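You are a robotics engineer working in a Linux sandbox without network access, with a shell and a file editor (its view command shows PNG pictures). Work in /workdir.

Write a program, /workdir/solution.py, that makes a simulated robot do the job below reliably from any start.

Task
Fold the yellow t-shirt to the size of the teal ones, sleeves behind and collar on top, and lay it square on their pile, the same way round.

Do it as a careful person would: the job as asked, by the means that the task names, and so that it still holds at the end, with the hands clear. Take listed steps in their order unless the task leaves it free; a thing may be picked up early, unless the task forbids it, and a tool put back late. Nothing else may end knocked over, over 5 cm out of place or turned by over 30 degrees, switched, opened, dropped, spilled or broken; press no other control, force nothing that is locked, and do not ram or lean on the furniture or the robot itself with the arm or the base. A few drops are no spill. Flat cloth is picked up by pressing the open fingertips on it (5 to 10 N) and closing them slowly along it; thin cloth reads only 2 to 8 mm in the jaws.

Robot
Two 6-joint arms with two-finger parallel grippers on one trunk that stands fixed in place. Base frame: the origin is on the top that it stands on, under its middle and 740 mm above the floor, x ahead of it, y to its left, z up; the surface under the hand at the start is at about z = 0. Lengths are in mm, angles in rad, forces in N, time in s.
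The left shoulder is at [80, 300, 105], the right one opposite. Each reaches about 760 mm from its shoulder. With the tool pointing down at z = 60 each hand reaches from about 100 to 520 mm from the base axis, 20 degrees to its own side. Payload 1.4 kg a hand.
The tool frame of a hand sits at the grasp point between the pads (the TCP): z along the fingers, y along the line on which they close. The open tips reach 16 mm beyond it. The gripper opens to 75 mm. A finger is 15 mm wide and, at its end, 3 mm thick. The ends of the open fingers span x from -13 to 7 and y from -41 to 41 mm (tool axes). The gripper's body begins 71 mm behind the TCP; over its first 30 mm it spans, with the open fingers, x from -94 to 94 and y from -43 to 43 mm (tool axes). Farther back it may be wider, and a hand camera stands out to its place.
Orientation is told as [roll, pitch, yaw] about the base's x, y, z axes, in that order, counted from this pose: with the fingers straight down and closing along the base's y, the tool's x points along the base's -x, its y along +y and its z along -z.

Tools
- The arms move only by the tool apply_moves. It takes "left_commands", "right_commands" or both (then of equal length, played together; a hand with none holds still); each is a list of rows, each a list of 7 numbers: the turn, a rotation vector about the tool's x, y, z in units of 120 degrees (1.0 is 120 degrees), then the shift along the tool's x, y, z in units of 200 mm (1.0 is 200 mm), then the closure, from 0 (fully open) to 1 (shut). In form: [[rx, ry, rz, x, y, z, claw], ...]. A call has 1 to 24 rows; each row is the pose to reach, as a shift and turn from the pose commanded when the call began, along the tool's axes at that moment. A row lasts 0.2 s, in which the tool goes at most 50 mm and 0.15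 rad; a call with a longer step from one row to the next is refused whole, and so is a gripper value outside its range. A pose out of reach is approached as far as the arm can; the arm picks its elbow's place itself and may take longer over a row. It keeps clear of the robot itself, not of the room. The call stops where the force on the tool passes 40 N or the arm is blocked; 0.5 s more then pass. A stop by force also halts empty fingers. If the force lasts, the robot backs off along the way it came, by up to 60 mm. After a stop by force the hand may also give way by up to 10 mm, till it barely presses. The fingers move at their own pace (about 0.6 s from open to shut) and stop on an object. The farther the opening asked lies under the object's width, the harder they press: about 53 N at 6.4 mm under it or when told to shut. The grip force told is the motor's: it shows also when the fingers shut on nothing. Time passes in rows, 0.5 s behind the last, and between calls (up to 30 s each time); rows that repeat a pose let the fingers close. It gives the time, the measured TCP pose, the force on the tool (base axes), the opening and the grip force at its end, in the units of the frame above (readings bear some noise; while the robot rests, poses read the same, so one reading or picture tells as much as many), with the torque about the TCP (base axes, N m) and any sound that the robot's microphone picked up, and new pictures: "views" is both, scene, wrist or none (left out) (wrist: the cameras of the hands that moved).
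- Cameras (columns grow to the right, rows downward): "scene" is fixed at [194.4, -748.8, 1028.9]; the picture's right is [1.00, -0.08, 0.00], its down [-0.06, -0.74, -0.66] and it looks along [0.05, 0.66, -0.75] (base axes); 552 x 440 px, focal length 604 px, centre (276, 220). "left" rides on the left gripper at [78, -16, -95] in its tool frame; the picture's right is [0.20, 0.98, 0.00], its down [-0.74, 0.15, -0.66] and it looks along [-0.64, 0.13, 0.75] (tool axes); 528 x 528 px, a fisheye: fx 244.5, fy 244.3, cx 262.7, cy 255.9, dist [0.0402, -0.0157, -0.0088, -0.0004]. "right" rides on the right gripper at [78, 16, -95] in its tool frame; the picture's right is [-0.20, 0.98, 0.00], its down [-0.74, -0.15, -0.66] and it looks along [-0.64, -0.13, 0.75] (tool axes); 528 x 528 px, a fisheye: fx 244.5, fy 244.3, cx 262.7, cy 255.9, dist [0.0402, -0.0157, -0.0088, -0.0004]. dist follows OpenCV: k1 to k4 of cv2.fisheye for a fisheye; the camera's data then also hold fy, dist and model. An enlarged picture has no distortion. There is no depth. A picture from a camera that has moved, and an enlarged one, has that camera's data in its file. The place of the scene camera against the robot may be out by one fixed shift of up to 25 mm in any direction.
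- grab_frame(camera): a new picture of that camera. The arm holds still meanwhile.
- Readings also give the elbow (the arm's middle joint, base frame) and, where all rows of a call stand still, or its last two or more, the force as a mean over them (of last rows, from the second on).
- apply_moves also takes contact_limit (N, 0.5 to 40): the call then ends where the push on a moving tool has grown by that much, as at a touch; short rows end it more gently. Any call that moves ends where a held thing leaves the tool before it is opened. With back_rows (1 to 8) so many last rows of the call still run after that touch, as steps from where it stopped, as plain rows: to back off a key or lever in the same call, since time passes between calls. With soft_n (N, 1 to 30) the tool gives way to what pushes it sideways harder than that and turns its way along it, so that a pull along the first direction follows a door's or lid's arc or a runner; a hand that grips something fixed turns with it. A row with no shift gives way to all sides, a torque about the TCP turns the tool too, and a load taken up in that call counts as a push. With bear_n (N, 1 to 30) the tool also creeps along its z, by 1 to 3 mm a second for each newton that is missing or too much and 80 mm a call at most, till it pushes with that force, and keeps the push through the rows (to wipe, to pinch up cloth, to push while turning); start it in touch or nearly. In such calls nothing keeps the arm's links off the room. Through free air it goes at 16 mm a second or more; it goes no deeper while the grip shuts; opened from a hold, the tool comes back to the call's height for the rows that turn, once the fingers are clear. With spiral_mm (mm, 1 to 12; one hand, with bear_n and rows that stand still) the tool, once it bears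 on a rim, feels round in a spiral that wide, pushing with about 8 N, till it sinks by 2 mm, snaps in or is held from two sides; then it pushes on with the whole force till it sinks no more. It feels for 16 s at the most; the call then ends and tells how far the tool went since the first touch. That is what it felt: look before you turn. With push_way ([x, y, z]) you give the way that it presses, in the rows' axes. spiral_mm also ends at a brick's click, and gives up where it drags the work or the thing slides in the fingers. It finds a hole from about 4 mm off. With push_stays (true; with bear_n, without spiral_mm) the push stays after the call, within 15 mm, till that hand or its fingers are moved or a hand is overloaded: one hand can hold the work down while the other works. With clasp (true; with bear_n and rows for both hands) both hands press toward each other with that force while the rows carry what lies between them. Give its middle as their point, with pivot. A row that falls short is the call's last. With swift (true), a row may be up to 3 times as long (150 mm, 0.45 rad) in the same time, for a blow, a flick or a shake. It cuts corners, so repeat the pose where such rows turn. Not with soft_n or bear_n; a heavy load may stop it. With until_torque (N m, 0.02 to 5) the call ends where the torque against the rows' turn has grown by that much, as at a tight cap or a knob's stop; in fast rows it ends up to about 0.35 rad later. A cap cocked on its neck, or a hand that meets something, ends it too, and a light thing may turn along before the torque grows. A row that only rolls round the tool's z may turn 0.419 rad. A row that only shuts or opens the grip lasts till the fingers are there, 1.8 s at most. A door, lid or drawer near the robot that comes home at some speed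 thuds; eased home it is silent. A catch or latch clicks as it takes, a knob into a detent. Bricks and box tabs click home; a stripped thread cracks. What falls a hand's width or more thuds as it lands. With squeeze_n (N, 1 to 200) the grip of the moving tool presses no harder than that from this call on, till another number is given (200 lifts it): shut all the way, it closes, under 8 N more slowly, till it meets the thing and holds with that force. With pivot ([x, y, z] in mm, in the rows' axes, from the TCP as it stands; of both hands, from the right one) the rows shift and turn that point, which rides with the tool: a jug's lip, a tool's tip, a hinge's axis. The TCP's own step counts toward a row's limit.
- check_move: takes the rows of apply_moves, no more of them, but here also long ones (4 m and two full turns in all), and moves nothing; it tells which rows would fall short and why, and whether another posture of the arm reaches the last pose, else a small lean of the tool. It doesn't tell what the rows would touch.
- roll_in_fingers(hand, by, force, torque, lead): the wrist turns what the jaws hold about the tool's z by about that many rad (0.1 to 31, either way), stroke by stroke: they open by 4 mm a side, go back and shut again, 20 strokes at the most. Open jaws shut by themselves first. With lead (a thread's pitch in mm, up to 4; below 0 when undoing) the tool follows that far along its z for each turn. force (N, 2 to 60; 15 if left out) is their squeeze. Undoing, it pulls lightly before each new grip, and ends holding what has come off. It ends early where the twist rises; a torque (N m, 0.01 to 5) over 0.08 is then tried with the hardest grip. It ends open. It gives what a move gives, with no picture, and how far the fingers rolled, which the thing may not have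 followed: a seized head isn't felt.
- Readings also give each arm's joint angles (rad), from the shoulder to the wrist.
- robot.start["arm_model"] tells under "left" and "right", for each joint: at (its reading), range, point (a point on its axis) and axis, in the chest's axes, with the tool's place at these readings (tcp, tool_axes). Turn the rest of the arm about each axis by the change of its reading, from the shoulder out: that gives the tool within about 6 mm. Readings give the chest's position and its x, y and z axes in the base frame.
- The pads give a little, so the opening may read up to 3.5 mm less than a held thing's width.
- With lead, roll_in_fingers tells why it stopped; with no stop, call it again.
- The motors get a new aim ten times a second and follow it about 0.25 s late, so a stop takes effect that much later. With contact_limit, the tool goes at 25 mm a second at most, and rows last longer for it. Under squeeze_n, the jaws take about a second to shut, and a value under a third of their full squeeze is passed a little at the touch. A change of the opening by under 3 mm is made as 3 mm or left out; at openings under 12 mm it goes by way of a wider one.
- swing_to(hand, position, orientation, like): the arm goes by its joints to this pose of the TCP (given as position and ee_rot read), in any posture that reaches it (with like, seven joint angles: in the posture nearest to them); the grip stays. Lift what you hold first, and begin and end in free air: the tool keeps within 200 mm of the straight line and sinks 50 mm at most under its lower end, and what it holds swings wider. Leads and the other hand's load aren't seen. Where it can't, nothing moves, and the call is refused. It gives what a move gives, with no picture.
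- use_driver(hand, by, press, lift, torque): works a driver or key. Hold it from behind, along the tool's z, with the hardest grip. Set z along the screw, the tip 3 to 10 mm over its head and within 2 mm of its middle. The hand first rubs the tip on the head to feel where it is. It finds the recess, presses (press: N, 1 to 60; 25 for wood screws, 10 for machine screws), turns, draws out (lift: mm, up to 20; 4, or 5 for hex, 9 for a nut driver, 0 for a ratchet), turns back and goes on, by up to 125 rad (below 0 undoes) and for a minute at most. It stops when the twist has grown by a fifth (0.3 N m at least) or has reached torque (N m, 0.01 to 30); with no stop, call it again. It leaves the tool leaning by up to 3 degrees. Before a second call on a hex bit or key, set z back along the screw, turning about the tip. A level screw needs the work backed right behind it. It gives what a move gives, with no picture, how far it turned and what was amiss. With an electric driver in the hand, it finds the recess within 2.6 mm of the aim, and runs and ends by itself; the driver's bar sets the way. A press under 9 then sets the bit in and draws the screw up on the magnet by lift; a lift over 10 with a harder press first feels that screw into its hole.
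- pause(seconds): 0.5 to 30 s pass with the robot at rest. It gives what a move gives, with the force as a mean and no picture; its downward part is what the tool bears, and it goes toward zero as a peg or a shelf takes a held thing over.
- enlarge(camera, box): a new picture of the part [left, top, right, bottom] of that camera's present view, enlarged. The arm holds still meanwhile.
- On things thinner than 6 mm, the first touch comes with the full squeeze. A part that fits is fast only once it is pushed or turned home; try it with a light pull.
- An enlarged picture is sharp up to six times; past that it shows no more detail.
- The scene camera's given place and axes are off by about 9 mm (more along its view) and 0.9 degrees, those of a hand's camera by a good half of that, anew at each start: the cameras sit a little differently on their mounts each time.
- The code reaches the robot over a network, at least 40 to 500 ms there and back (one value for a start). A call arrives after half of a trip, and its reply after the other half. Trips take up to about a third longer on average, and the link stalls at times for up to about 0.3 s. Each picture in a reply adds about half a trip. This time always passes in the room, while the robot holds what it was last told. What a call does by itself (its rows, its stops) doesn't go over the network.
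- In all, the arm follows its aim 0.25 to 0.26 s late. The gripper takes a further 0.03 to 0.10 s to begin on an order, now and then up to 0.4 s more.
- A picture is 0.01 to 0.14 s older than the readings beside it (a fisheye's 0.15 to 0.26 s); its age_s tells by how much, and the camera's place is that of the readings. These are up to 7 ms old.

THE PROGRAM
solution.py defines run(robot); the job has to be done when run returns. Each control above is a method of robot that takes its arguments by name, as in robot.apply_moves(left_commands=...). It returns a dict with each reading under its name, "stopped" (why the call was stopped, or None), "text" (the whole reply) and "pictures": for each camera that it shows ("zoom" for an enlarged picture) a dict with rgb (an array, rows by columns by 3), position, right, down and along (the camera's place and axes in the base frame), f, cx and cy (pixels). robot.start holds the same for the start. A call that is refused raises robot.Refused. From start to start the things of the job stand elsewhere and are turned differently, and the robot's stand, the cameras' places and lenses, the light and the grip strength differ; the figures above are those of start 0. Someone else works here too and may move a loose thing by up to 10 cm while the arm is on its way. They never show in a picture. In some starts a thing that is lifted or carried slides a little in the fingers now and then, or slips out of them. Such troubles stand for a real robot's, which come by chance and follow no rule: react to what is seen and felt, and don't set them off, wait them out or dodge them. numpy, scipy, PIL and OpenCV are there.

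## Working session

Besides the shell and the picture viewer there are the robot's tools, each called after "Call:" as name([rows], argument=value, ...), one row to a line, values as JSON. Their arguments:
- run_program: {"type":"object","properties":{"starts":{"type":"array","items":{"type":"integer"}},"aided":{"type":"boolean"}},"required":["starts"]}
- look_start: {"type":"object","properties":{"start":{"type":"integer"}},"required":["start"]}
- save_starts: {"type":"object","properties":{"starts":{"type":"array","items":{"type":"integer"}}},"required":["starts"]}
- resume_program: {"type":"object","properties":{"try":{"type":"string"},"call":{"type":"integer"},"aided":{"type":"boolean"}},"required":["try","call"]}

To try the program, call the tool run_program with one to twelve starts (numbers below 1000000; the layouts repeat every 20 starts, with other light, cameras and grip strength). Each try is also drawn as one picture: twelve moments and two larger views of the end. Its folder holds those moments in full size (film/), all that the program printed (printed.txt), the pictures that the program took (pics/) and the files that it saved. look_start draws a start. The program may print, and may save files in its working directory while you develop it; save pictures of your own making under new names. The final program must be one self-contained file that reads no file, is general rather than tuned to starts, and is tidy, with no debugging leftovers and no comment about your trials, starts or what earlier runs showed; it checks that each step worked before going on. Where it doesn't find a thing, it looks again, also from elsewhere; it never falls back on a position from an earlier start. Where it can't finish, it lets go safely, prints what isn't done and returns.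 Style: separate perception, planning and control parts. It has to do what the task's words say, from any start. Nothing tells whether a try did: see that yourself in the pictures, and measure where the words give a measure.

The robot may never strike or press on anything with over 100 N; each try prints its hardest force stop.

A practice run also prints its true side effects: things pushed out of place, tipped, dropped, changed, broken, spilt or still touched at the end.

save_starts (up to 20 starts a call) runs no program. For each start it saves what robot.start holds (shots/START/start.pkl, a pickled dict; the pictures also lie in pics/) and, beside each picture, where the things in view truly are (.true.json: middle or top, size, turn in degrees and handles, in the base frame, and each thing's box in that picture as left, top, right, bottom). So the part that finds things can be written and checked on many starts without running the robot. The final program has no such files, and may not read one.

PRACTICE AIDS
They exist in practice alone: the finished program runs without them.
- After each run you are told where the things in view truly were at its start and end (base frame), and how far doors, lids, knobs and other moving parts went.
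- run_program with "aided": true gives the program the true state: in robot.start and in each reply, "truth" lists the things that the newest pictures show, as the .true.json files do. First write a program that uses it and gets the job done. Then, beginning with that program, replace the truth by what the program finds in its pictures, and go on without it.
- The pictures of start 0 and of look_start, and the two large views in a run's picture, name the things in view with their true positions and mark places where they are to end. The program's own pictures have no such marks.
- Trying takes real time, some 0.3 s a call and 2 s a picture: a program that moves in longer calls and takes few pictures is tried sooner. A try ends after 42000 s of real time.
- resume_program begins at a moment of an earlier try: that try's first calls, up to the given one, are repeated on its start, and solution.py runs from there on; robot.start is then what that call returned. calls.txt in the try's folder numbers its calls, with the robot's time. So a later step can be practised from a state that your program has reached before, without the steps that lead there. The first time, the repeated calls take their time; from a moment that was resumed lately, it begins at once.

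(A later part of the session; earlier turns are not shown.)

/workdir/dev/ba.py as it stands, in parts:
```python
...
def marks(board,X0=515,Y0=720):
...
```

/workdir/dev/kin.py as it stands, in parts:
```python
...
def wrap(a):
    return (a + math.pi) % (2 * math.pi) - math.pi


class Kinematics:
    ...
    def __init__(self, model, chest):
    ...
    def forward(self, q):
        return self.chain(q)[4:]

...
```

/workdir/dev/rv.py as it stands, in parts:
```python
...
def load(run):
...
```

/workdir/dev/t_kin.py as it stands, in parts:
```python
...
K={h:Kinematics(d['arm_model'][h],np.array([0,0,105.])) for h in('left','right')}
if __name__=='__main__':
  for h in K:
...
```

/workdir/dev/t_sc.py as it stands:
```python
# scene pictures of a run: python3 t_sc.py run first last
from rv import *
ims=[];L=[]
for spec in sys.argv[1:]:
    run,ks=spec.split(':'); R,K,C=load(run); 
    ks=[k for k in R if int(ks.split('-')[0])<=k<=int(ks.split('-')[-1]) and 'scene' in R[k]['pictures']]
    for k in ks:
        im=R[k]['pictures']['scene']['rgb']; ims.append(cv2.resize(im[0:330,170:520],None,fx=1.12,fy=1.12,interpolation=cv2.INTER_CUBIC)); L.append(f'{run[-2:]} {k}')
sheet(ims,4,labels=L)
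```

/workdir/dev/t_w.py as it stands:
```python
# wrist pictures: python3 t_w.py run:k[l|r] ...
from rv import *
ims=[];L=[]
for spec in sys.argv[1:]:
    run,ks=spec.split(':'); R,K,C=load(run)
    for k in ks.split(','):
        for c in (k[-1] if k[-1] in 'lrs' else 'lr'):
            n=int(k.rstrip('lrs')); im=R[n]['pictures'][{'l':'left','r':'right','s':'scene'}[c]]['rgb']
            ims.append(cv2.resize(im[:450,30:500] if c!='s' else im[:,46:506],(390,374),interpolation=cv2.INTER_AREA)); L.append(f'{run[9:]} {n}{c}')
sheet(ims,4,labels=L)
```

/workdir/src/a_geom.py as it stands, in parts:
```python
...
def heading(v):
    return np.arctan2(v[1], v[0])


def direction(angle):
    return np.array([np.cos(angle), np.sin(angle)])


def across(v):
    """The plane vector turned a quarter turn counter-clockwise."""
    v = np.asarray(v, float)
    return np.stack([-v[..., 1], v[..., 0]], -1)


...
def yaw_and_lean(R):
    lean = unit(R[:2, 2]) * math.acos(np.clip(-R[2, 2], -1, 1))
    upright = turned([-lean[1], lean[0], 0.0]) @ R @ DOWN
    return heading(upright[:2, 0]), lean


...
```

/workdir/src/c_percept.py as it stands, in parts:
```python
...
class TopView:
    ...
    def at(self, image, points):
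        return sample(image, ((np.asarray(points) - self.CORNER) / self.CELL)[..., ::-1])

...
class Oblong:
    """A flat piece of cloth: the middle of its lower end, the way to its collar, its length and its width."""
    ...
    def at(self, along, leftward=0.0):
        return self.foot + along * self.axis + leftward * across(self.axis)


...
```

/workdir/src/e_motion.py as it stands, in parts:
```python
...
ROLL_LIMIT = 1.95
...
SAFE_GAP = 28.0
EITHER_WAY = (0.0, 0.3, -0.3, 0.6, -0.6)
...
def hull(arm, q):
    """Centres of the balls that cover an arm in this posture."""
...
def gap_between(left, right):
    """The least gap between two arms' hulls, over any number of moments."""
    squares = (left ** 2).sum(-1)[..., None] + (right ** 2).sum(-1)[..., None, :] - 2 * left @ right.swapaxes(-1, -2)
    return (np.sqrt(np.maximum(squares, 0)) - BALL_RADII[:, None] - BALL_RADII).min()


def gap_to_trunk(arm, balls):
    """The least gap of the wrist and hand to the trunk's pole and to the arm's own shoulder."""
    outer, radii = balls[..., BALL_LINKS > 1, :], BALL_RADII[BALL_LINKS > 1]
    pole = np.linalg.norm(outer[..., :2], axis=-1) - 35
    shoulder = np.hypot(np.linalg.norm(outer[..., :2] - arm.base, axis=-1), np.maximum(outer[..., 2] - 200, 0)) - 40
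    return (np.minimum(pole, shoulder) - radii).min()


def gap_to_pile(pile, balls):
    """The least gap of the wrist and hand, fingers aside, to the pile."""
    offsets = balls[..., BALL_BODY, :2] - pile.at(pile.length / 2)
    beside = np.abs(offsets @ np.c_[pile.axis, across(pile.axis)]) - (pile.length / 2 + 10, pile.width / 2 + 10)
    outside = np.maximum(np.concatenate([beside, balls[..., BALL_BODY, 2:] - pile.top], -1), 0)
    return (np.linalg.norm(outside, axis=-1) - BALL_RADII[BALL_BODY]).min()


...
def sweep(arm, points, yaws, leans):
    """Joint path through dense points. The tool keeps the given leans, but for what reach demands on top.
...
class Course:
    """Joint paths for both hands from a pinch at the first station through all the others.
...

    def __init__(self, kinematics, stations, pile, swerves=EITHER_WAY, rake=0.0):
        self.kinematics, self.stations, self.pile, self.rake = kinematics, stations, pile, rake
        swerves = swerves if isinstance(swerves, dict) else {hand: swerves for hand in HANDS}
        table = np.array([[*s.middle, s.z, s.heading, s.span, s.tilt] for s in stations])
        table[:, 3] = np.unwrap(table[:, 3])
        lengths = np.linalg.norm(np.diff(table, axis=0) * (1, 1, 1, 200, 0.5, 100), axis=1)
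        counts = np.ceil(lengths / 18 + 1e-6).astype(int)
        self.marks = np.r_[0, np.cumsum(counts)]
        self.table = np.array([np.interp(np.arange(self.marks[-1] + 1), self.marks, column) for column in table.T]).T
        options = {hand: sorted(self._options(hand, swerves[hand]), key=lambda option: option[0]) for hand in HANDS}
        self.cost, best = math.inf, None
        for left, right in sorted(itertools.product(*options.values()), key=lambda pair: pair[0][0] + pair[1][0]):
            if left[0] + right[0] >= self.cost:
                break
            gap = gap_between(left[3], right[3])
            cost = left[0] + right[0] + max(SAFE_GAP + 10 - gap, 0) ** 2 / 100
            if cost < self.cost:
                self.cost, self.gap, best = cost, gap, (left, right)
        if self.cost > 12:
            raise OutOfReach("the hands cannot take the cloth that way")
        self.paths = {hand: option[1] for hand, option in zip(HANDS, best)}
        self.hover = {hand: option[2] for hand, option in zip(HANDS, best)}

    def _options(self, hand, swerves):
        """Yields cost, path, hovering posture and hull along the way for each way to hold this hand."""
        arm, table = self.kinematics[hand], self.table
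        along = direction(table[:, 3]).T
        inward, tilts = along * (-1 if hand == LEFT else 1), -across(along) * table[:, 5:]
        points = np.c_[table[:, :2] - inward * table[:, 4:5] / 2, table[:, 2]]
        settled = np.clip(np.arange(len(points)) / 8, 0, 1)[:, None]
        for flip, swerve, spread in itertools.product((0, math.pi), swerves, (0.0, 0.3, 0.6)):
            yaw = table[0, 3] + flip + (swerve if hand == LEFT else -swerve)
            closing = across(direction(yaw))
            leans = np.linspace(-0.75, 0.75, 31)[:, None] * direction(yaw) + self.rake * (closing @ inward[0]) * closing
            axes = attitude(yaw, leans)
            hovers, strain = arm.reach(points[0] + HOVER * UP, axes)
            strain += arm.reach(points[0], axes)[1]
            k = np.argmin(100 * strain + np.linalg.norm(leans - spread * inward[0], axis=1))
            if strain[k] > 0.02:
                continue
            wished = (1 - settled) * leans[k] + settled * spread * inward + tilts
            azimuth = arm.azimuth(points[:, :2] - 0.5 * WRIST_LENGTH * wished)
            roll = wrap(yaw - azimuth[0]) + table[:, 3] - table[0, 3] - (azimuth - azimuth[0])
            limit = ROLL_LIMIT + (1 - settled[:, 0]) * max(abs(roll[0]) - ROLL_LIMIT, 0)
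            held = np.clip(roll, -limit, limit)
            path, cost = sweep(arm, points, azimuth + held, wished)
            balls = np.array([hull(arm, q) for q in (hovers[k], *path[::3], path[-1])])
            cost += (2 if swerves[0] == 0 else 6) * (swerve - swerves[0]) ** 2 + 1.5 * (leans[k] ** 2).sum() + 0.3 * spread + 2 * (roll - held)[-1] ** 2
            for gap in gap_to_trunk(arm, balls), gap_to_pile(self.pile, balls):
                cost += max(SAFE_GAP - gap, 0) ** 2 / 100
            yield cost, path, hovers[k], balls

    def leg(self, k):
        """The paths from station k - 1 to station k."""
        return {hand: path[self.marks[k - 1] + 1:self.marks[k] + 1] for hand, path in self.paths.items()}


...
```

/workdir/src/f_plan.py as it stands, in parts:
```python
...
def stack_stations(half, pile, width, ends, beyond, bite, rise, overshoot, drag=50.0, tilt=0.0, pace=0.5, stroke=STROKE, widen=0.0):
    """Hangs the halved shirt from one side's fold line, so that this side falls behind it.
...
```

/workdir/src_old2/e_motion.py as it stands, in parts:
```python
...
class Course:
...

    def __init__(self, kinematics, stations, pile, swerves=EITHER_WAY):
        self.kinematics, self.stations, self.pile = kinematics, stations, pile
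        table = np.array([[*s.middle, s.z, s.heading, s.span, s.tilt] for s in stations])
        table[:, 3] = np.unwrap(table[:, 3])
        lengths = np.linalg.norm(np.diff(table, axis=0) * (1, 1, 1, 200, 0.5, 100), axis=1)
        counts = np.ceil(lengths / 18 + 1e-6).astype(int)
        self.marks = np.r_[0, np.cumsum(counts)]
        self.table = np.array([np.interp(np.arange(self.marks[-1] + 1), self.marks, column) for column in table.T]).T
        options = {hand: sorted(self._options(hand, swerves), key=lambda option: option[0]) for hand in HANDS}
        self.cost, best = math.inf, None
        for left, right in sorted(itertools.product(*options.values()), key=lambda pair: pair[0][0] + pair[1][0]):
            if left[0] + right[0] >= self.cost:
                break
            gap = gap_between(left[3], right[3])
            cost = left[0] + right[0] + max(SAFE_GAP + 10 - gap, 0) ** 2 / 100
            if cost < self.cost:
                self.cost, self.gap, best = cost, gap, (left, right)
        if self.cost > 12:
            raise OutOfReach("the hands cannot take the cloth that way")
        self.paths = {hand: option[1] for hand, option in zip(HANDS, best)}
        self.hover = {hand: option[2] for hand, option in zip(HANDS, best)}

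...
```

View /tmp/v.png

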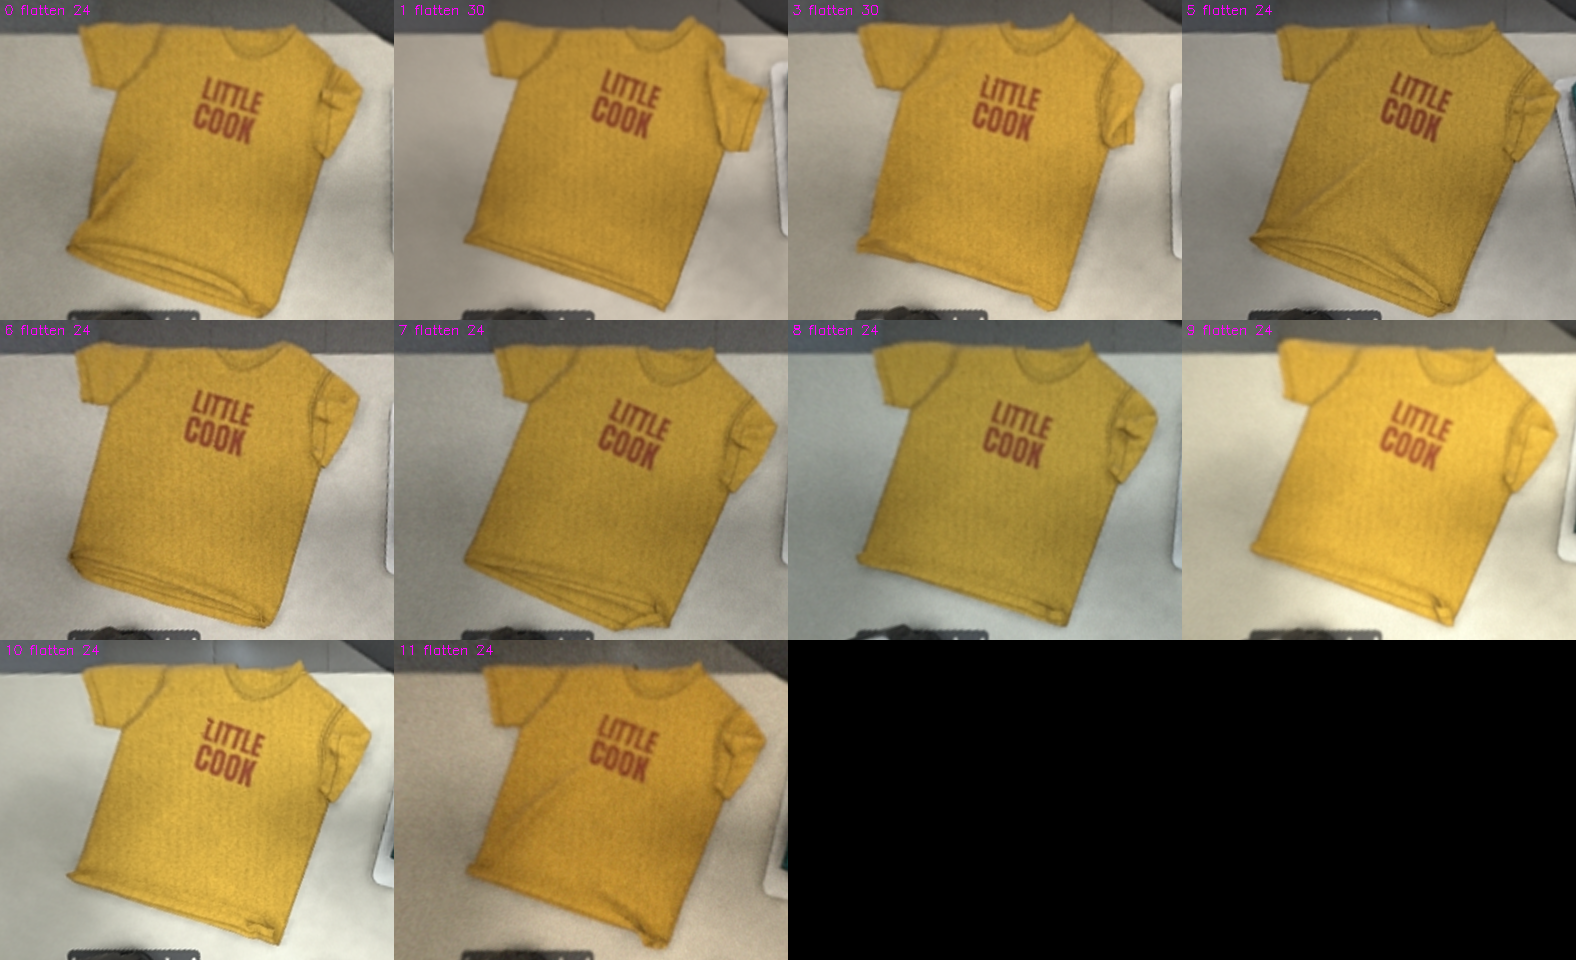

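```bash
cd /workdir/dev; for n in 3 6 8; do grep -E "^[0-9]+ apply|# (stack|pinched|hover)" ../runs/009_start$n/log.txt | tail -19 | grep -E "#" | cut -c1-140; done; python3 t_sc.py 009_start3:38-46 009_start6:32-40 009_start8:31-39
```

```text
   # hover l tip [199.8 134.8  51.4] err [-0.2 -1.9  2.5] w 59.8 r tip [388.7  78.3  52.9] err [-0.4 -0.4  3.8] w 59.6
   # pinched l tip [201.8 127.8   6.6] err [ 1.9 -8.8  2.7] w 4.8 r tip [388.3  85.    9. ] err [-0.7  6.2  4.8] w 4.6
   # stack station 1 l tip [201.9 135.7  29.1] err [ 2.  -0.9 -0.8] w 4.6 r tip [386.7  80.8  28.1] err [-2.3  2.1 -2.1] w 4.1
   # stack station 3 l tip [299.2 200.8 326.6] err [ 1.9 -4.6  2.7] w 4.4 r tip [358.3  23.7 321.5] err [-4.2  9.1 -2.6] w 3.9
   # stack station 5 l tip [ 394.2 -100.9  364.2] err [-12.7  -4.1  -0.9] w 4.1 r tip [ 210.5 -105.5  362.6] err [ 4.9  0.  -2.3] w 3.9
   # stack station 6 l tip [ 404.5 -280.1  240. ] err [-10.3  -2.4   5.8] w 4.1 r tip [ 217.7 -285.8  237. ] err [4.1 0.5 3.4] w 3.9
   # stack station 7 l tip [ 404.5 -183.5  144. ] err [-6.1 -3.7 -3.7] w 3.9 r tip [ 211.5 -186.7  149. ] err [2.7 2.1 1.5] w 3.9
   # stack station 8 l tip [ 400.9 -102.8   71.5] err [-6.2 -2.9  5.4] w 3.9 r tip [ 207.1 -109.9   65.5] err [ 1.4 -1.5 -0.5] w 3.9
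   # hover l tip [203.2 144.4  52.3] err [2.5 2.4 3.3] w 59.8 r tip [379.2  72.6  48.2] err [-1.  -4.1 -0.9] w 59.8
   # pinched l tip [203.4 138.4   6.6] err [ 2.7 -3.6  2.7] w 7.7 r tip [380.4  80.4   6.4] err [0.2 3.6 2.2] w 3.1
   # stack station 1 l tip [200.3 140.3  28.9] err [-0.5 -1.8 -1. ] w 7.3 r tip [379.8  78.7  30.7] err [-0.4  1.9  0.6] w 3.1
   # stack station 3 l tip [299.2 200.4 322.8] err [ 0.8 -1.7 -1.1] w 4.5 r tip [359.5  26.3 322. ] err [-1.8  8.5 -2. ] w 3.1
   # stack station 5 l tip [ 409.4 -112.9  364.2] err [-10.   -1.7  -0.9] w 4.5 r tip [ 230.1 -107.4  364.6] err [ 5.4  1.4 -0.3] w 2.8
   # stack station 6 l tip [ 407.4 -292.1  231.9] err [-9.8  0.  -2.3] w 4.5 r tip [ 227.5 -288.9  238.8] err [5.3 0.9 4.7] w 2.8
   # stack station 7 l tip [ 414.2 -196.3  148.1] err [-4.1 -2.1  0.5] w 4.2 r tip [ 228.5 -190.6  149.3] err [5.2 1.5 1.8] w 2.8
   # stack station 8 l tip [ 416.5 -121.    79. ] err [-2.9 -6.8 12.9] w 4.2 r tip [ 228.8 -112.4   68. ] err [ 4.  -0.7  2. ] w 2.8
   # hover l tip [204.1 147.8  51.3] err [-0.1 -0.5  2.4] w 50.1 r tip [397.8  87.5  51.4] err [-1.4 -0.3  2.3] w 50.3
   # pinched l tip [206.3 144.2   7. ] err [ 2.  -4.1  3.1] w 5.9 r tip [399.4  90.7   9.3] err [0.2 2.9 5.2] w 2.5
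   # stack station 1 l tip [206.2 147.4  29.4] err [ 2.  -0.9 -0.5] w 5.9 r tip [397.8  88.2  21.8] err [-1.3  0.6 -8.4] w 2.5
   # stack station 3 l tip [297.6 204.8 330. ] err [ 1.3 -3.5  1.1] w 5.5 r tip [361.4  17.6 326.3] err [-2.2  6.  -2.7] w 2.2
   # stack station 5 l tip [ 408.9 -153.3  370.1] err [-12.5  -2.8   0. ] w 5.3 r tip [ 218.8 -137.7  367.4] err [ 4.7 -1.  -2.5] w 2.0
   # stack station 6 l tip [ 402.2 -307.8  246.6] err [-8.9 -1.6  2.4] w 5.3 r tip [ 209.2 -292.4  246.4] err [ 5.6 -0.1  2.4] w 2.0
   # stack station 7 l tip [ 410.3 -206.9  151.2] err [-7.5 -1.  -1.5] w 5.3 r tip [ 212.6 -191.2  154.7] err [2.5 1.1 2.3] w 2.0
   # stack station 8 l tip [ 418.4 -124.1   69.4] err [-5.2 -5.5  3.2] w 5.2 r tip [ 218.9 -104.2   68.6] err [3.  0.9 2.6] w 2.0
```

View /tmp/v.png

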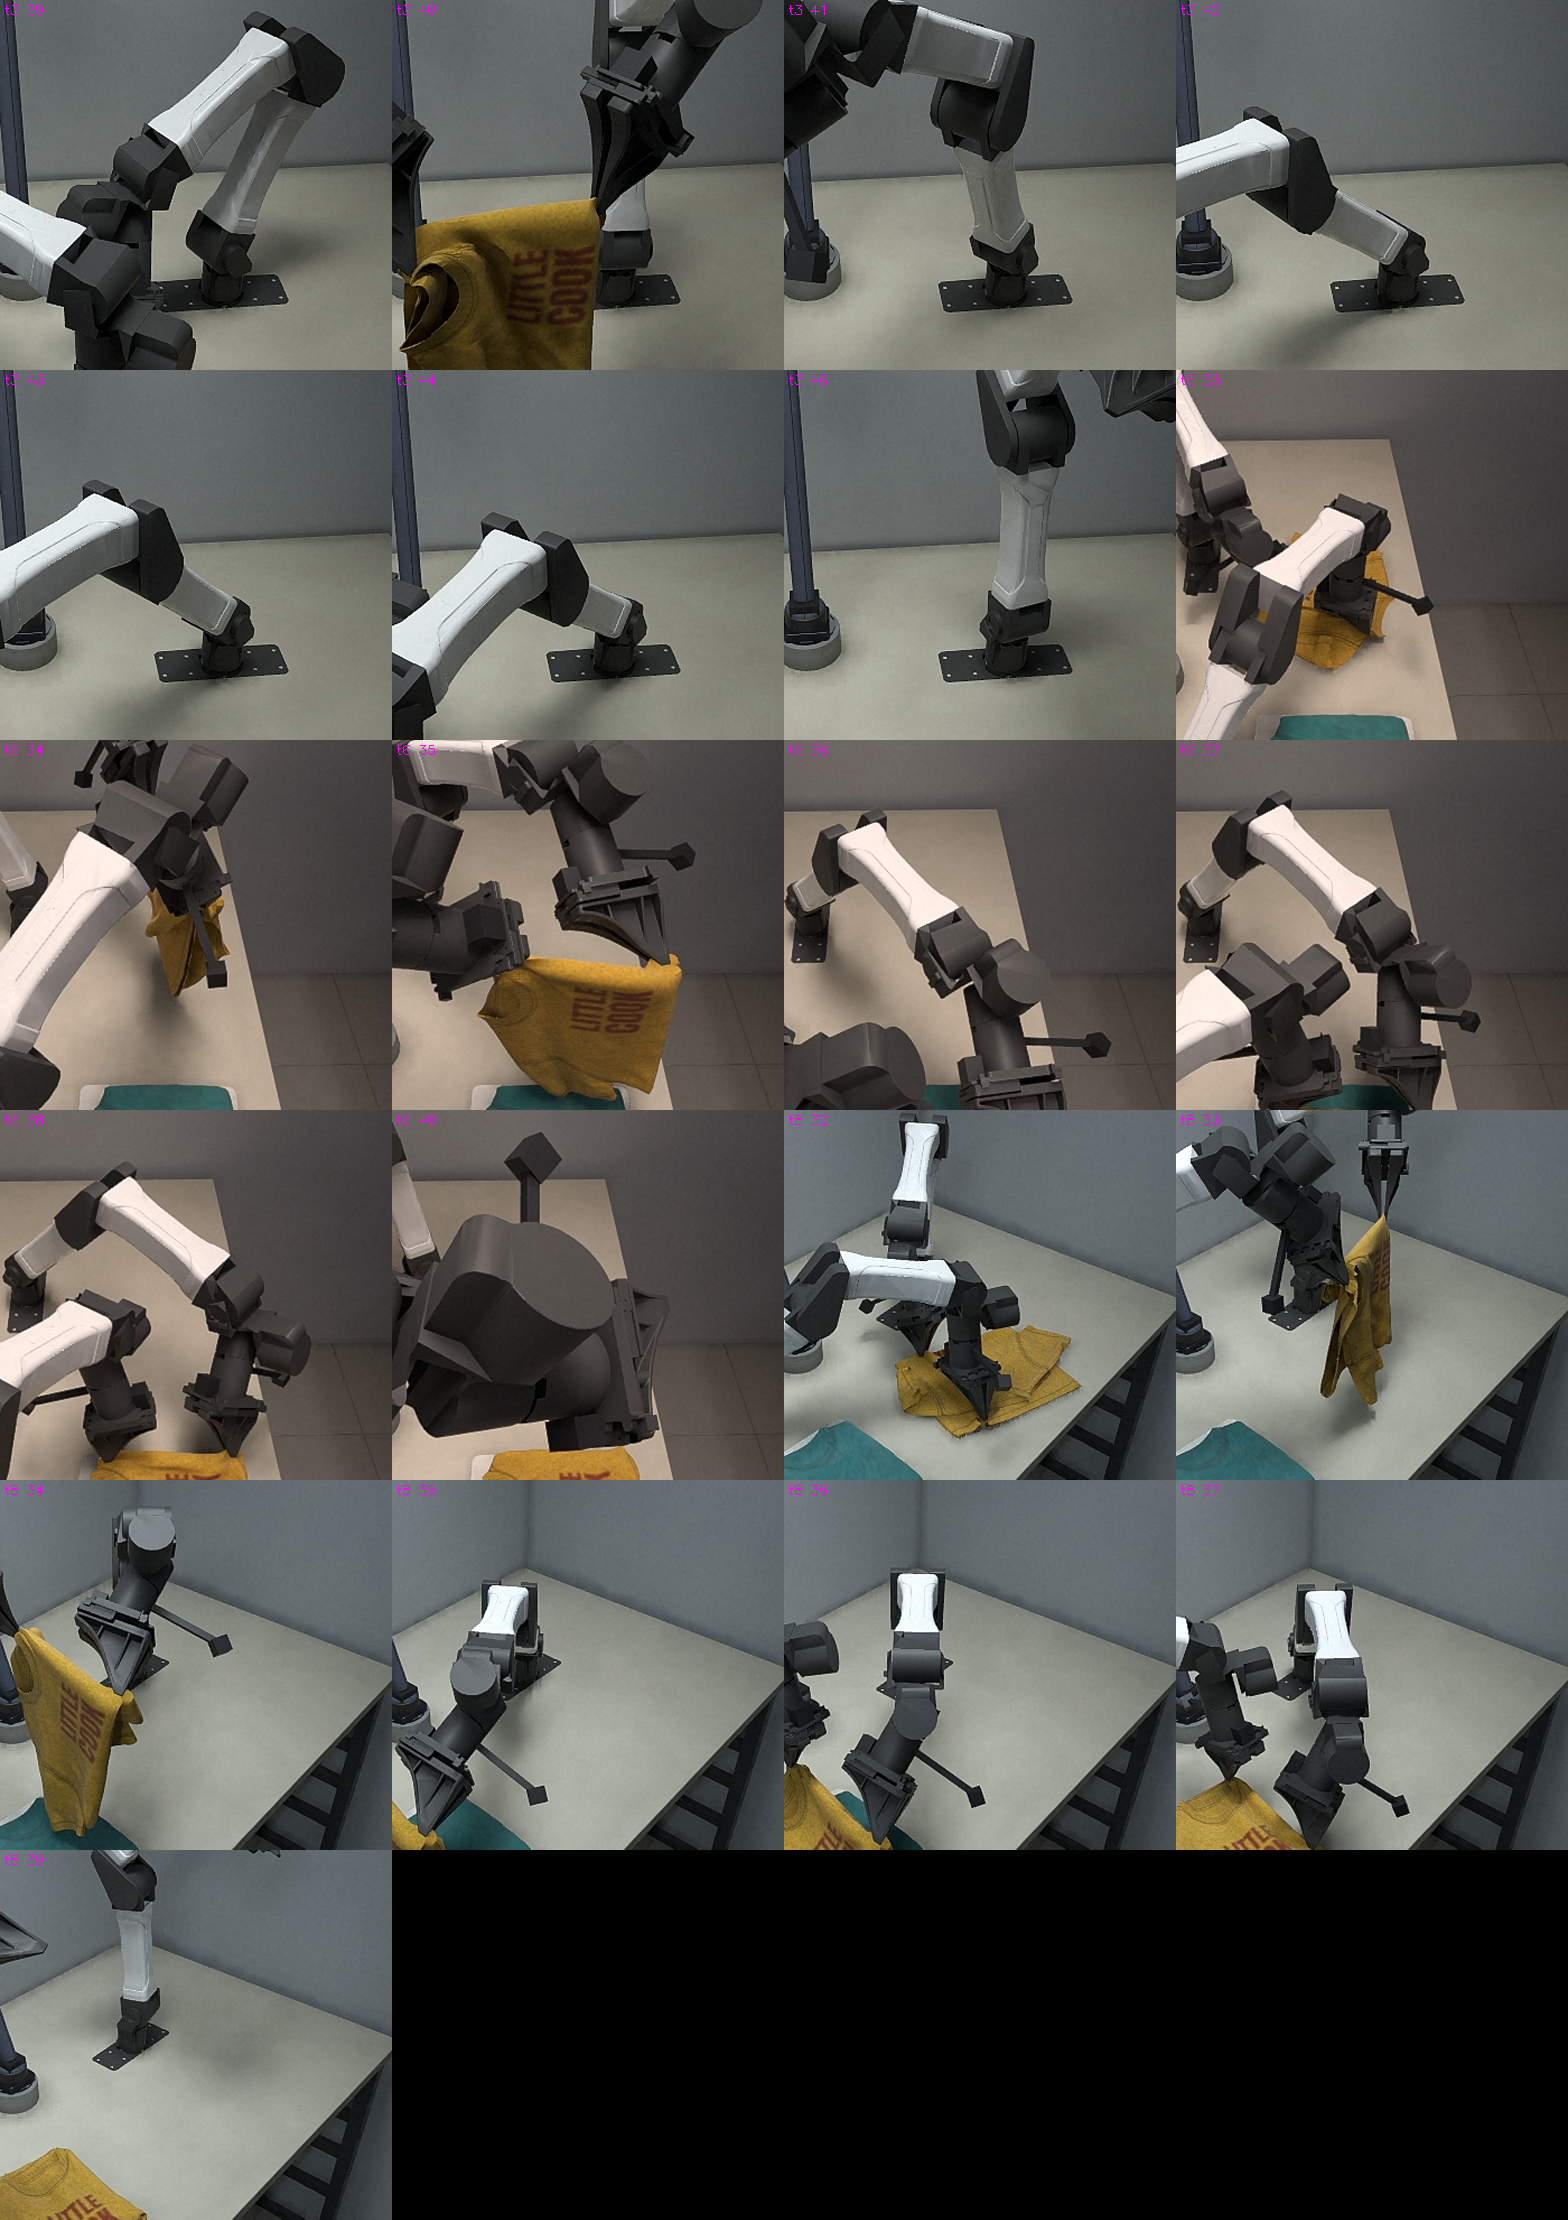

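```bash
cd /workdir/dev; python3 t_w.py 009_start3:37r,39r,40r,44r,37l,39l,40l,44l 009_start7:31r,33r,34r,38r
```

```text
(no output)
```

View /tmp/v.png

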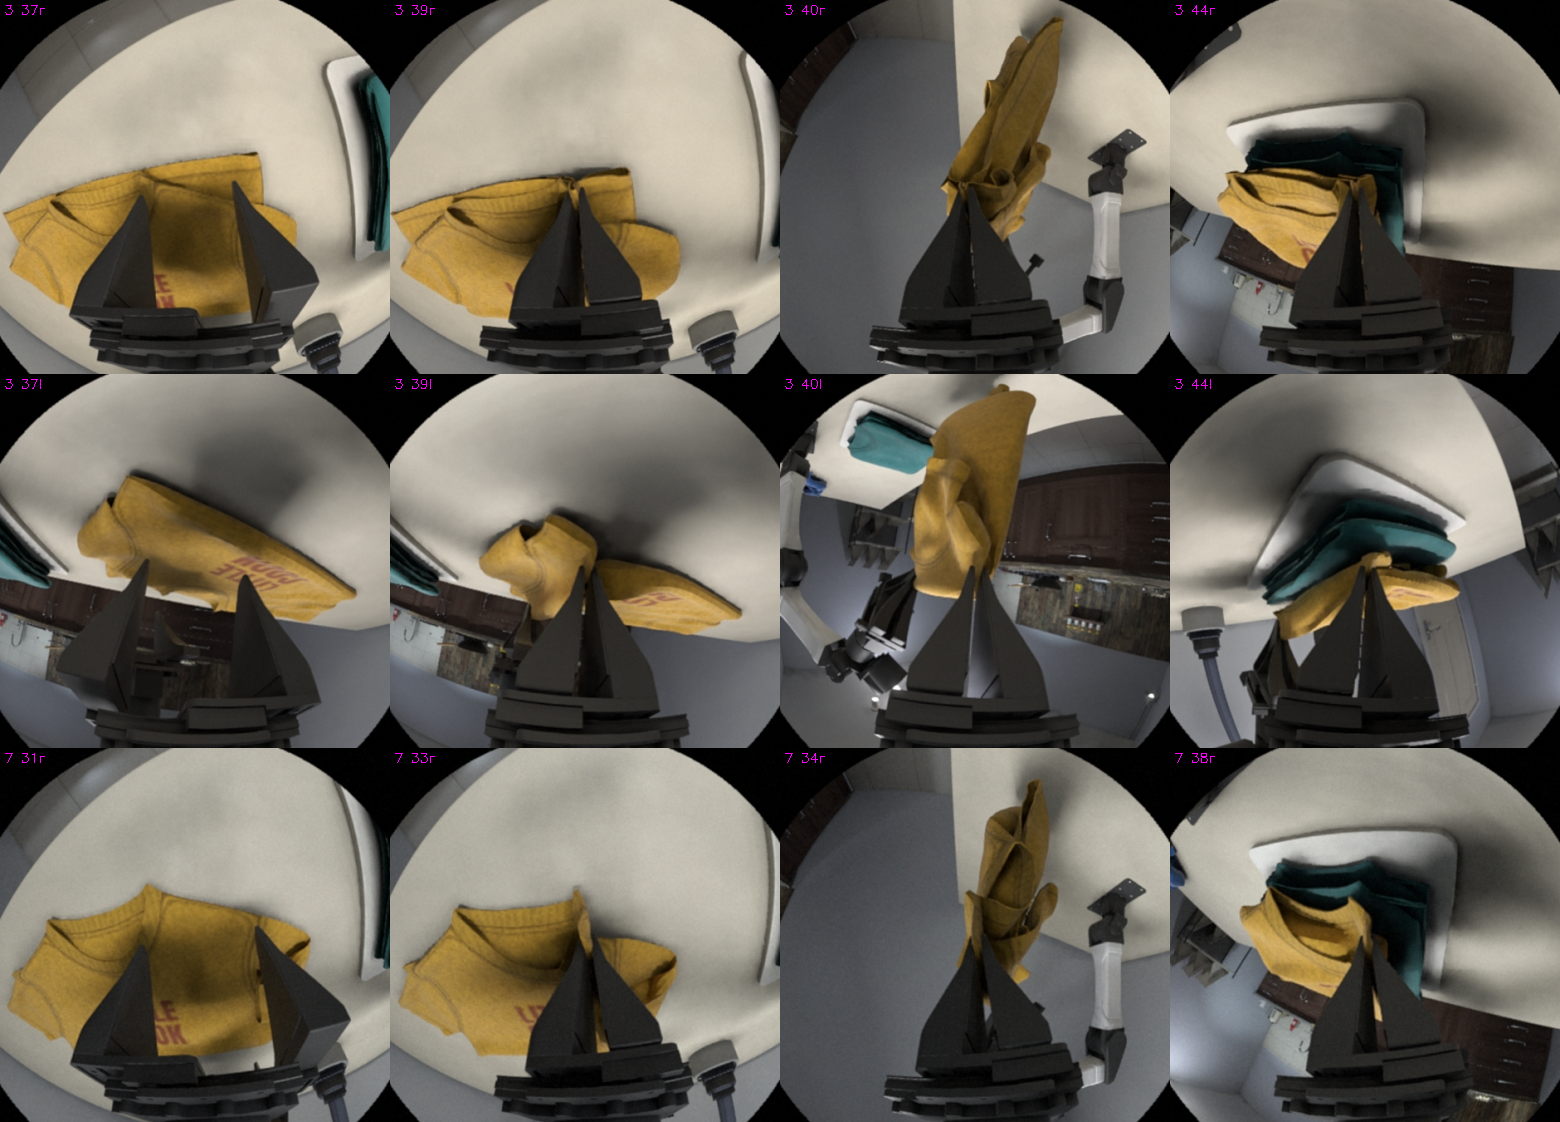

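```bash
cd /workdir; grep "shirt {" runs/009_start3/log.txt | tail -1; python3 -c "
from PIL import Image
im=Image.open('runs/009_start3/film.png'); print(im.size)
w,h=im.size; im.crop((0,int(h*0.55),w,h)).save('/tmp/v.png')"
```

```text
      shirt {'centre': [306.0, -186.0, 64.0], 'top_z': 95.0, 'own_corners': [[211.0, -188.0, 52.0], [207.0, -123.0, 52.0], [313.0, -205.0, 66.0], [258.0, -173.0, 53.0]], 'lies_open': 0.28, 'neck': [199.0, -171.0, 57.0]}
(1280, 1000)
```

View /tmp/v.png

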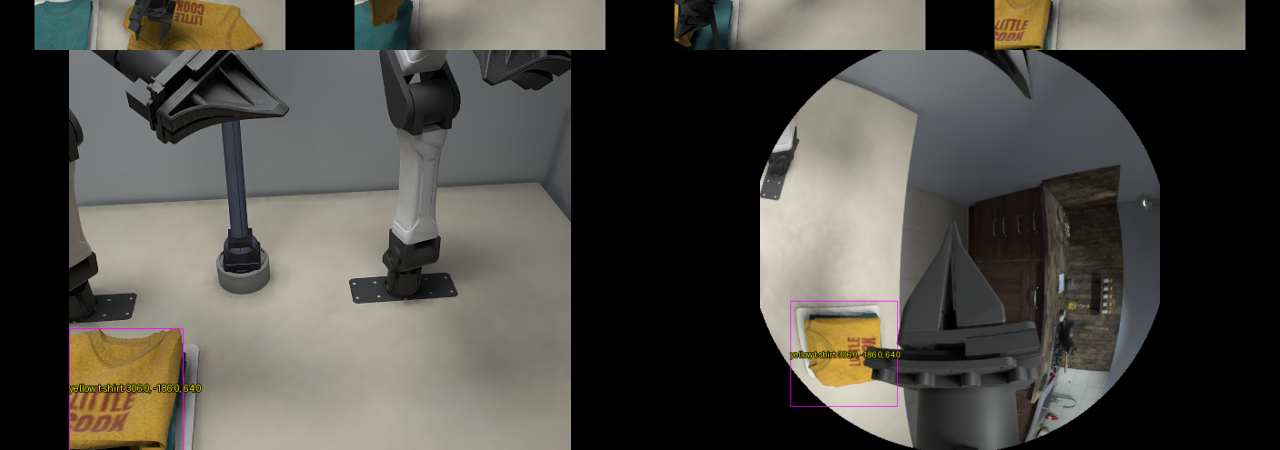

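```bash
cd /workdir/dev; cat > t_piles.py <<'E'
from rv import *
import json,time
A=np.array
def piles():
    out=[]
    for n in range(20):
        ths={}
        for f in glob.glob(f'/workdir/shots/{n}/**/*.true.json',recursive=True):
            t=json.load(open(f)); t=t['things'] if isinstance(t,dict) else t
            for th in t:
                if 'teal' in th['name'] and th['centre'][2]>30: ths=th
        yaw=[v for k,v in ths.items() if 'yaw' in k or 'turn' in k][0]; ax=direction(math.radians(yaw+90))
        out.append(Oblong(A(ths['centre'][:2])-107*ax,ax,214,173,51))
    return out
def report(name,K,st,pile,sw):
    c=Course.__new__(Course)
    try: c.__init__(K,st,pile,sw)
    except OutOfReach: print(name,'FAIL',round(c.cost,1)); return
    H={h:A([hull(K[h],q) for q in c.paths[h]]) for h in HANDS}
    g=[gap_between(a,b) for a,b in zip(*H.values())]; at=lambda i:round(float(np.interp(i,c.marks,np.arange(len(c.marks)))),1)
    s=f'{name} cost {c.cost:.1f} gap {min(g):.0f}@{at(np.argmin(g))}'
    for h in HANDS:
        yl=[yaw_and_lean(K[h].forward(q)[1]) for q in c.paths[h]]; tr=[gap_to_trunk(K[h],b) for b in H[h]]
        s+=f' | {h[0]} sw {wrap(2*(yl[0][0]-st[0].heading))/2:.1f}>{wrap(2*(yl[-1][0]-st[-1].heading))/2:.1f} lean {np.linalg.norm(yl[0][1]):.1f} max {max(np.linalg.norm(l) for _,l in yl):.1f} trunk {min(tr):.0f}@{at(np.argmin(tr))} pile {gap_to_pile(pile,H[h]):.0f}'
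    print(s); return c
if __name__=='__main__':
    hf=Oblong(A([219.,228]),direction(-.32),216,322)
    for n,p in enumerate(piles()):
        R,K,C=load(f'009_start{n%12}')
        report(f'{n} {p.at(107).round()} {math.degrees(heading(p.axis))%360-90:.0f}',K,stack_stations(hf,p,181,(8,205),312,18,15,5,50,.3),p,EITHER_WAY)
E
python3 t_piles.py
```

```text
0 [ 308. -191.] 91 cost 1.1 gap 42@0.0 | l sw 0.3>0.4 lean 0.5 max 1.1 trunk 34@2.1 pile 87 | r sw -0.0>0.0 lean 0.1 max 0.9 trunk 39@6.1 pile 91
1 [ 346. -173.] 95 cost 1.3 gap 35@0.0 | l sw 0.3>0.5 lean 0.5 max 1.1 trunk 43@2.1 pile 86 | r sw 0.0>-0.0 lean 0.2 max 0.9 trunk 68@6.1 pile 91
2 [ 336. -184.] 87 cost 1.5 gap 33@0.0 | l sw 0.3>0.5 lean 0.5 max 1.1 trunk 36@2.1 pile 84 | r sw 0.0>0.0 lean 0.2 max 0.9 trunk 56@6.0 pile 91
3 [ 308. -176.] 92 cost 1.3 gap 35@0.0 | l sw 0.3>0.5 lean 0.5 max 1.1 trunk 45@2.1 pile 86 | r sw -0.0>0.0 lean 0.2 max 0.9 trunk 44@6.0 pile 91
4 [ 335. -178.] 83 cost 5.1 gap 25@7.4 | l sw 0.3>0.6 lean 0.5 max 1.1 trunk 37@2.1 pile 83 | r sw -0.0>-0.0 lean 0.2 max 0.9 trunk 64@6.0 pile 91
5 [ 334. -180.] 103 cost 1.0 gap 42@0.0 | l sw 0.3>0.3 lean 0.5 max 1.2 trunk 42@2.1 pile 87 | r sw 0.0>0.0 lean 0.1 max 0.9 trunk 52@6.8 pile 91
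6 [ 310. -184.] 89 cost 1.2 gap 38@6.9 | l sw 0.3>0.5 lean 0.5 max 1.2 trunk 66@2.1 pile 83 | r sw -0.0>-0.0 lean 0.1 max 0.9 trunk 42@6.0 pile 91
7 [ 318. -194.] 86 cost 1.2 gap 37@7.1 | l sw 0.3>0.5 lean 0.5 max 1.2 trunk 44@2.1 pile 83 | r sw 0.0>0.0 lean 0.1 max 0.9 trunk 43@6.0 pile 91
8 [ 313. -188.] 86 cost 1.9 gap 32@0.5 | l sw 0.3>0.5 lean 0.5 max 1.1 trunk 39@2.1 pile 85 | r sw 0.0>-0.0 lean 0.3 max 0.9 trunk 42@6.0 pile 91
9 [ 319. -181.] 83 cost 2.1 gap 36@9.0 | l sw 0.3>0.6 lean 0.3 max 1.0 trunk 67@1.8 pile 85 | r sw -0.6>-0.6 lean 0.5 max 1.1 trunk 51@6.4 pile 43
10 [ 301. -189.] 77 cost 5.1 gap 35@9.0 | l sw 0.3>0.6 lean 0.5 max 1.1 trunk 32@2.1 pile 83 | r sw -0.6>-0.6 lean 0.3 max 0.9 trunk 24@6.4 pile 87
11 [ 289. -180.] 79 cost 9.3 gap 26@9.0 | l sw 0.3>0.6 lean 0.5 max 1.1 trunk 36@2.1 pile 85 | r sw -0.6>-0.6 lean 0.6 max 1.0 trunk 27@6.4 pile 51
12 [ 326. -183.] 82 cost 2.0 gap 28@7.4 | l sw 0.3>0.6 lean 0.5 max 1.1 trunk 34@2.1 pile 83 | r sw -0.0>0.0 lean 0.1 max 0.9 trunk 58@6.0 pile 91
13 [ 289. -183.] 86 cost 1.4 gap 34@9.0 | l sw 0.3>0.5 lean 0.5 max 1.1 trunk 43@2.1 pile 87 | r sw 0.0>-0.0 lean 0.2 max 0.9 trunk 33@6.0 pile 91
14 [ 314. -173.] 100 cost 1.3 gap 33@0.0 | l sw 0.3>0.3 lean 0.5 max 1.1 trunk 36@2.1 pile 87 | r sw 0.0>0.0 lean 0.2 max 0.9 trunk 42@9.0 pile 91
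15 [ 306. -192.] 86 cost 1.3 gap 35@0.0 | l sw 0.3>0.5 lean 0.5 max 1.1 trunk 45@2.1 pile 84 | r sw -0.0>0.0 lean 0.2 max 0.9 trunk 39@6.0 pile 91
16 [ 323. -175.] 89 cost 1.3 gap 35@0.0 | l sw 0.3>0.5 lean 0.5 max 1.1 trunk 37@2.1 pile 86 | r sw -0.0>-0.0 lean 0.2 max 0.9 trunk 53@6.0 pile 91
17 [ 333. -177.] 91 cost 1.1 gap 41@7.6 | l sw 0.3>0.5 lean 0.5 max 1.1 trunk 42@2.1 pile 85 | r sw 0.0>0.0 lean 0.1 max 0.9 trunk 57@6.0 pile 91
18 [ 317. -175.] 92 cost 1.5 gap 41@7.6 | l sw -0.0>0.5 lean 0.6 max 1.2 trunk 55@1.9 pile 83 | r sw -0.0>-0.0 lean 0.1 max 0.9 trunk 48@6.0 pile 91
19 [ 332. -181.] 108 cost 1.7 gap 38@0.0 | l sw 0.3>0.3 lean 0.5 max 1.2 trunk 44@2.1 pile 86 | r sw 0.0>0.0 lean 0.1 max 0.9 trunk 45@6.9 pile 91
```

```bash
cd /workdir; python3 - <<'E'
p='src/e_motion.py'; s=open(p).read()
s=s.replace('''    def __init__(self, kinematics, stations, pile, swerves=EITHER_WAY, rake=0.0):
        self.kinematics, self.stations, self.pile, self.rake = kinematics, stations, pile, rake
''','''    def __init__(self, kinematics, stations, pile, swerves=EITHER_WAY):
        self.kinematics, self.stations, self.pile = kinematics, stations, pile
''')
s=s.replace('''            closing = across(direction(yaw))
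            leans = np.linspace(-0.75, 0.75, 31)[:, None] * direction(yaw) + self.rake * (closing @ inward[0]) * closing
''','''            leans = np.linspace(-0.75, 0.75, 31)[:, None] * direction(yaw)
''')
old=s[s.index("            limit = ROLL_LIMIT + (1 - settled"):s.index("    def leg(self, k):")]
new='''            limit = ROLL_LIMIT + (1 - settled[:, 0]) * max(abs(roll[0]) - ROLL_LIMIT, 0)
            for twist in (0.0, 0.5, -0.5):
                held = np.clip(roll + twist * aloft, -limit, limit)
                path, cost = sweep(arm, points, azimuth + held, wished)
                balls = np.array([hull(arm, q) for q in (hovers[k], *path[::3], path[-1])])
                cost += 2 * swerve ** 2 + 1.5 * (leans[k] ** 2).sum() + 0.3 * spread + 2 * (roll - held)[-1] ** 2
                for gap in gap_to_trunk(arm, balls), gap_to_pile(self.pile, balls):
                    cost += max(SAFE_GAP - gap, 0) ** 2 / 100
                yield cost, path, hovers[k], balls

'''
s=s.replace(old,new).replace("        for flip, swerve, spread in","        aloft = np.interp(np.arange(len(points)), (self.marks[1], len(points) / 2), (0, 1))\n        for flip, swerve, spread in")
open(p,'w').write(s)
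E
cd dev; sed -i 's/,p,EITHER_WAY)/,p,{LEFT:(0,.3,-.3),RIGHT:(0,-.2)})/' t_piles.py; time python3 t_piles.py
```

```text
0 [ 308. -191.] 91 cost 1.1 gap 42@0.0 | l sw 0.3>0.4 lean 0.5 max 1.1 trunk 34@2.1 pile 87 | r sw -0.0>0.0 lean 0.1 max 0.9 trunk 39@6.1 pile 91
1 [ 346. -173.] 95 cost 1.3 gap 35@0.0 | l sw 0.3>0.5 lean 0.5 max 1.1 trunk 43@2.1 pile 86 | r sw 0.0>-0.0 lean 0.2 max 0.9 trunk 68@6.1 pile 91
2 [ 336. -184.] 87 cost 1.5 gap 33@0.0 | l sw 0.3>0.5 lean 0.5 max 1.1 trunk 36@2.1 pile 84 | r sw 0.0>0.0 lean 0.2 max 0.9 trunk 56@6.0 pile 91
3 [ 308. -176.] 92 cost 1.3 gap 35@0.0 | l sw 0.3>0.5 lean 0.5 max 1.1 trunk 45@2.1 pile 86 | r sw -0.0>0.0 lean 0.2 max 0.9 trunk 44@6.0 pile 91
4 [ 335. -178.] 83 cost 2.3 gap 35@0.0 | l sw 0.3>0.8 lean 0.5 max 1.2 trunk 47@2.2 pile 82 | r sw -0.0>-0.5 lean 0.2 max 1.1 trunk 64@4.7 pile 81
5 [ 334. -180.] 103 cost 1.0 gap 42@0.0 | l sw 0.3>0.3 lean 0.5 max 1.2 trunk 42@2.1 pile 87 | r sw 0.0>0.0 lean 0.1 max 0.9 trunk 52@6.8 pile 91
6 [ 310. -184.] 89 cost 1.2 gap 38@6.9 | l sw 0.3>0.5 lean 0.5 max 1.2 trunk 61@2.0 pile 83 | r sw -0.0>-0.0 lean 0.1 max 0.9 trunk 42@6.0 pile 91
7 [ 318. -194.] 86 cost 1.2 gap 37@7.1 | l sw 0.3>0.5 lean 0.5 max 1.2 trunk 44@2.1 pile 83 | r sw 0.0>0.0 lean 0.1 max 0.9 trunk 43@6.0 pile 91
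8 [ 313. -188.] 86 cost 1.9 gap 32@0.5 | l sw 0.3>0.5 lean 0.5 max 1.1 trunk 31@2.1 pile 85 | r sw 0.0>-0.0 lean 0.3 max 0.9 trunk 42@6.0 pile 91
9 [ 319. -181.] 83 cost 1.7 gap 36@6.9 | l sw 0.3>0.6 lean 0.5 max 1.1 trunk 36@2.1 pile 84 | r sw -0.0>-0.5 lean 0.1 max 0.9 trunk 64@6.1 pile 87
10 [ 301. -189.] 77 cost 3.2 gap 32@9.0 | l sw 0.3>0.6 lean 0.5 max 1.1 trunk 32@2.1 pile 83 | r sw 0.0>-0.5 lean 0.0 max 0.9 trunk 29@6.4 pile 87
11 [ 289. -180.] 79 cost 7.5 gap 23@9.0 | l sw 0.3>0.6 lean 0.5 max 1.1 trunk 28@2.1 pile 85 | r sw 0.0>-0.5 lean 0.1 max 0.9 trunk 32@6.2 pile 87
12 [ 326. -183.] 82 cost 1.8 gap 36@6.9 | l sw 0.3>0.6 lean 0.5 max 1.1 trunk 34@2.1 pile 83 | r sw -0.0>-0.5 lean 0.1 max 0.9 trunk 72@6.1 pile 87
13 [ 289. -183.] 86 cost 1.4 gap 34@9.0 | l sw 0.3>0.5 lean 0.5 max 1.1 trunk 37@2.1 pile 87 | r sw 0.0>-0.0 lean 0.2 max 0.9 trunk 33@6.0 pile 91
14 [ 314. -173.] 100 cost 1.3 gap 33@0.0 | l sw 0.3>0.3 lean 0.5 max 1.1 trunk 36@2.1 pile 87 | r sw 0.0>0.0 lean 0.2 max 0.9 trunk 42@9.0 pile 91
15 [ 306. -192.] 86 cost 1.3 gap 35@0.0 | l sw 0.3>0.5 lean 0.5 max 1.1 trunk 38@2.1 pile 84 | r sw -0.0>0.0 lean 0.2 max 0.9 trunk 39@6.0 pile 91
16 [ 323. -175.] 89 cost 1.3 gap 35@0.0 | l sw 0.3>0.5 lean 0.5 max 1.1 trunk 29@2.1 pile 86 | r sw -0.0>-0.0 lean 0.2 max 0.9 trunk 53@6.0 pile 91
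17 [ 333. -177.] 91 cost 1.1 gap 41@7.6 | l sw 0.3>0.5 lean 0.5 max 1.1 trunk 42@2.1 pile 85 | r sw 0.0>0.0 lean 0.1 max 0.9 trunk 57@6.0 pile 91
18 [ 317. -175.] 92 cost 1.2 gap 38@0.0 | l sw 0.3>0.5 lean 0.5 max 1.2 trunk 61@2.0 pile 83 | r sw -0.0>-0.0 lean 0.1 max 0.9 trunk 48@6.0 pile 91
19 [ 332. -181.] 108 cost 1.5 gap 41@0.0 | l sw -0.0>0.5 lean 0.6 max 1.2 trunk 35@2.1 pile 85 | r sw 0.0>0.0 lean 0.1 max 0.9 trunk 45@6.9 pile 91
real	0m16.133s
user	0m15.596s
sys	0m0.711s
```

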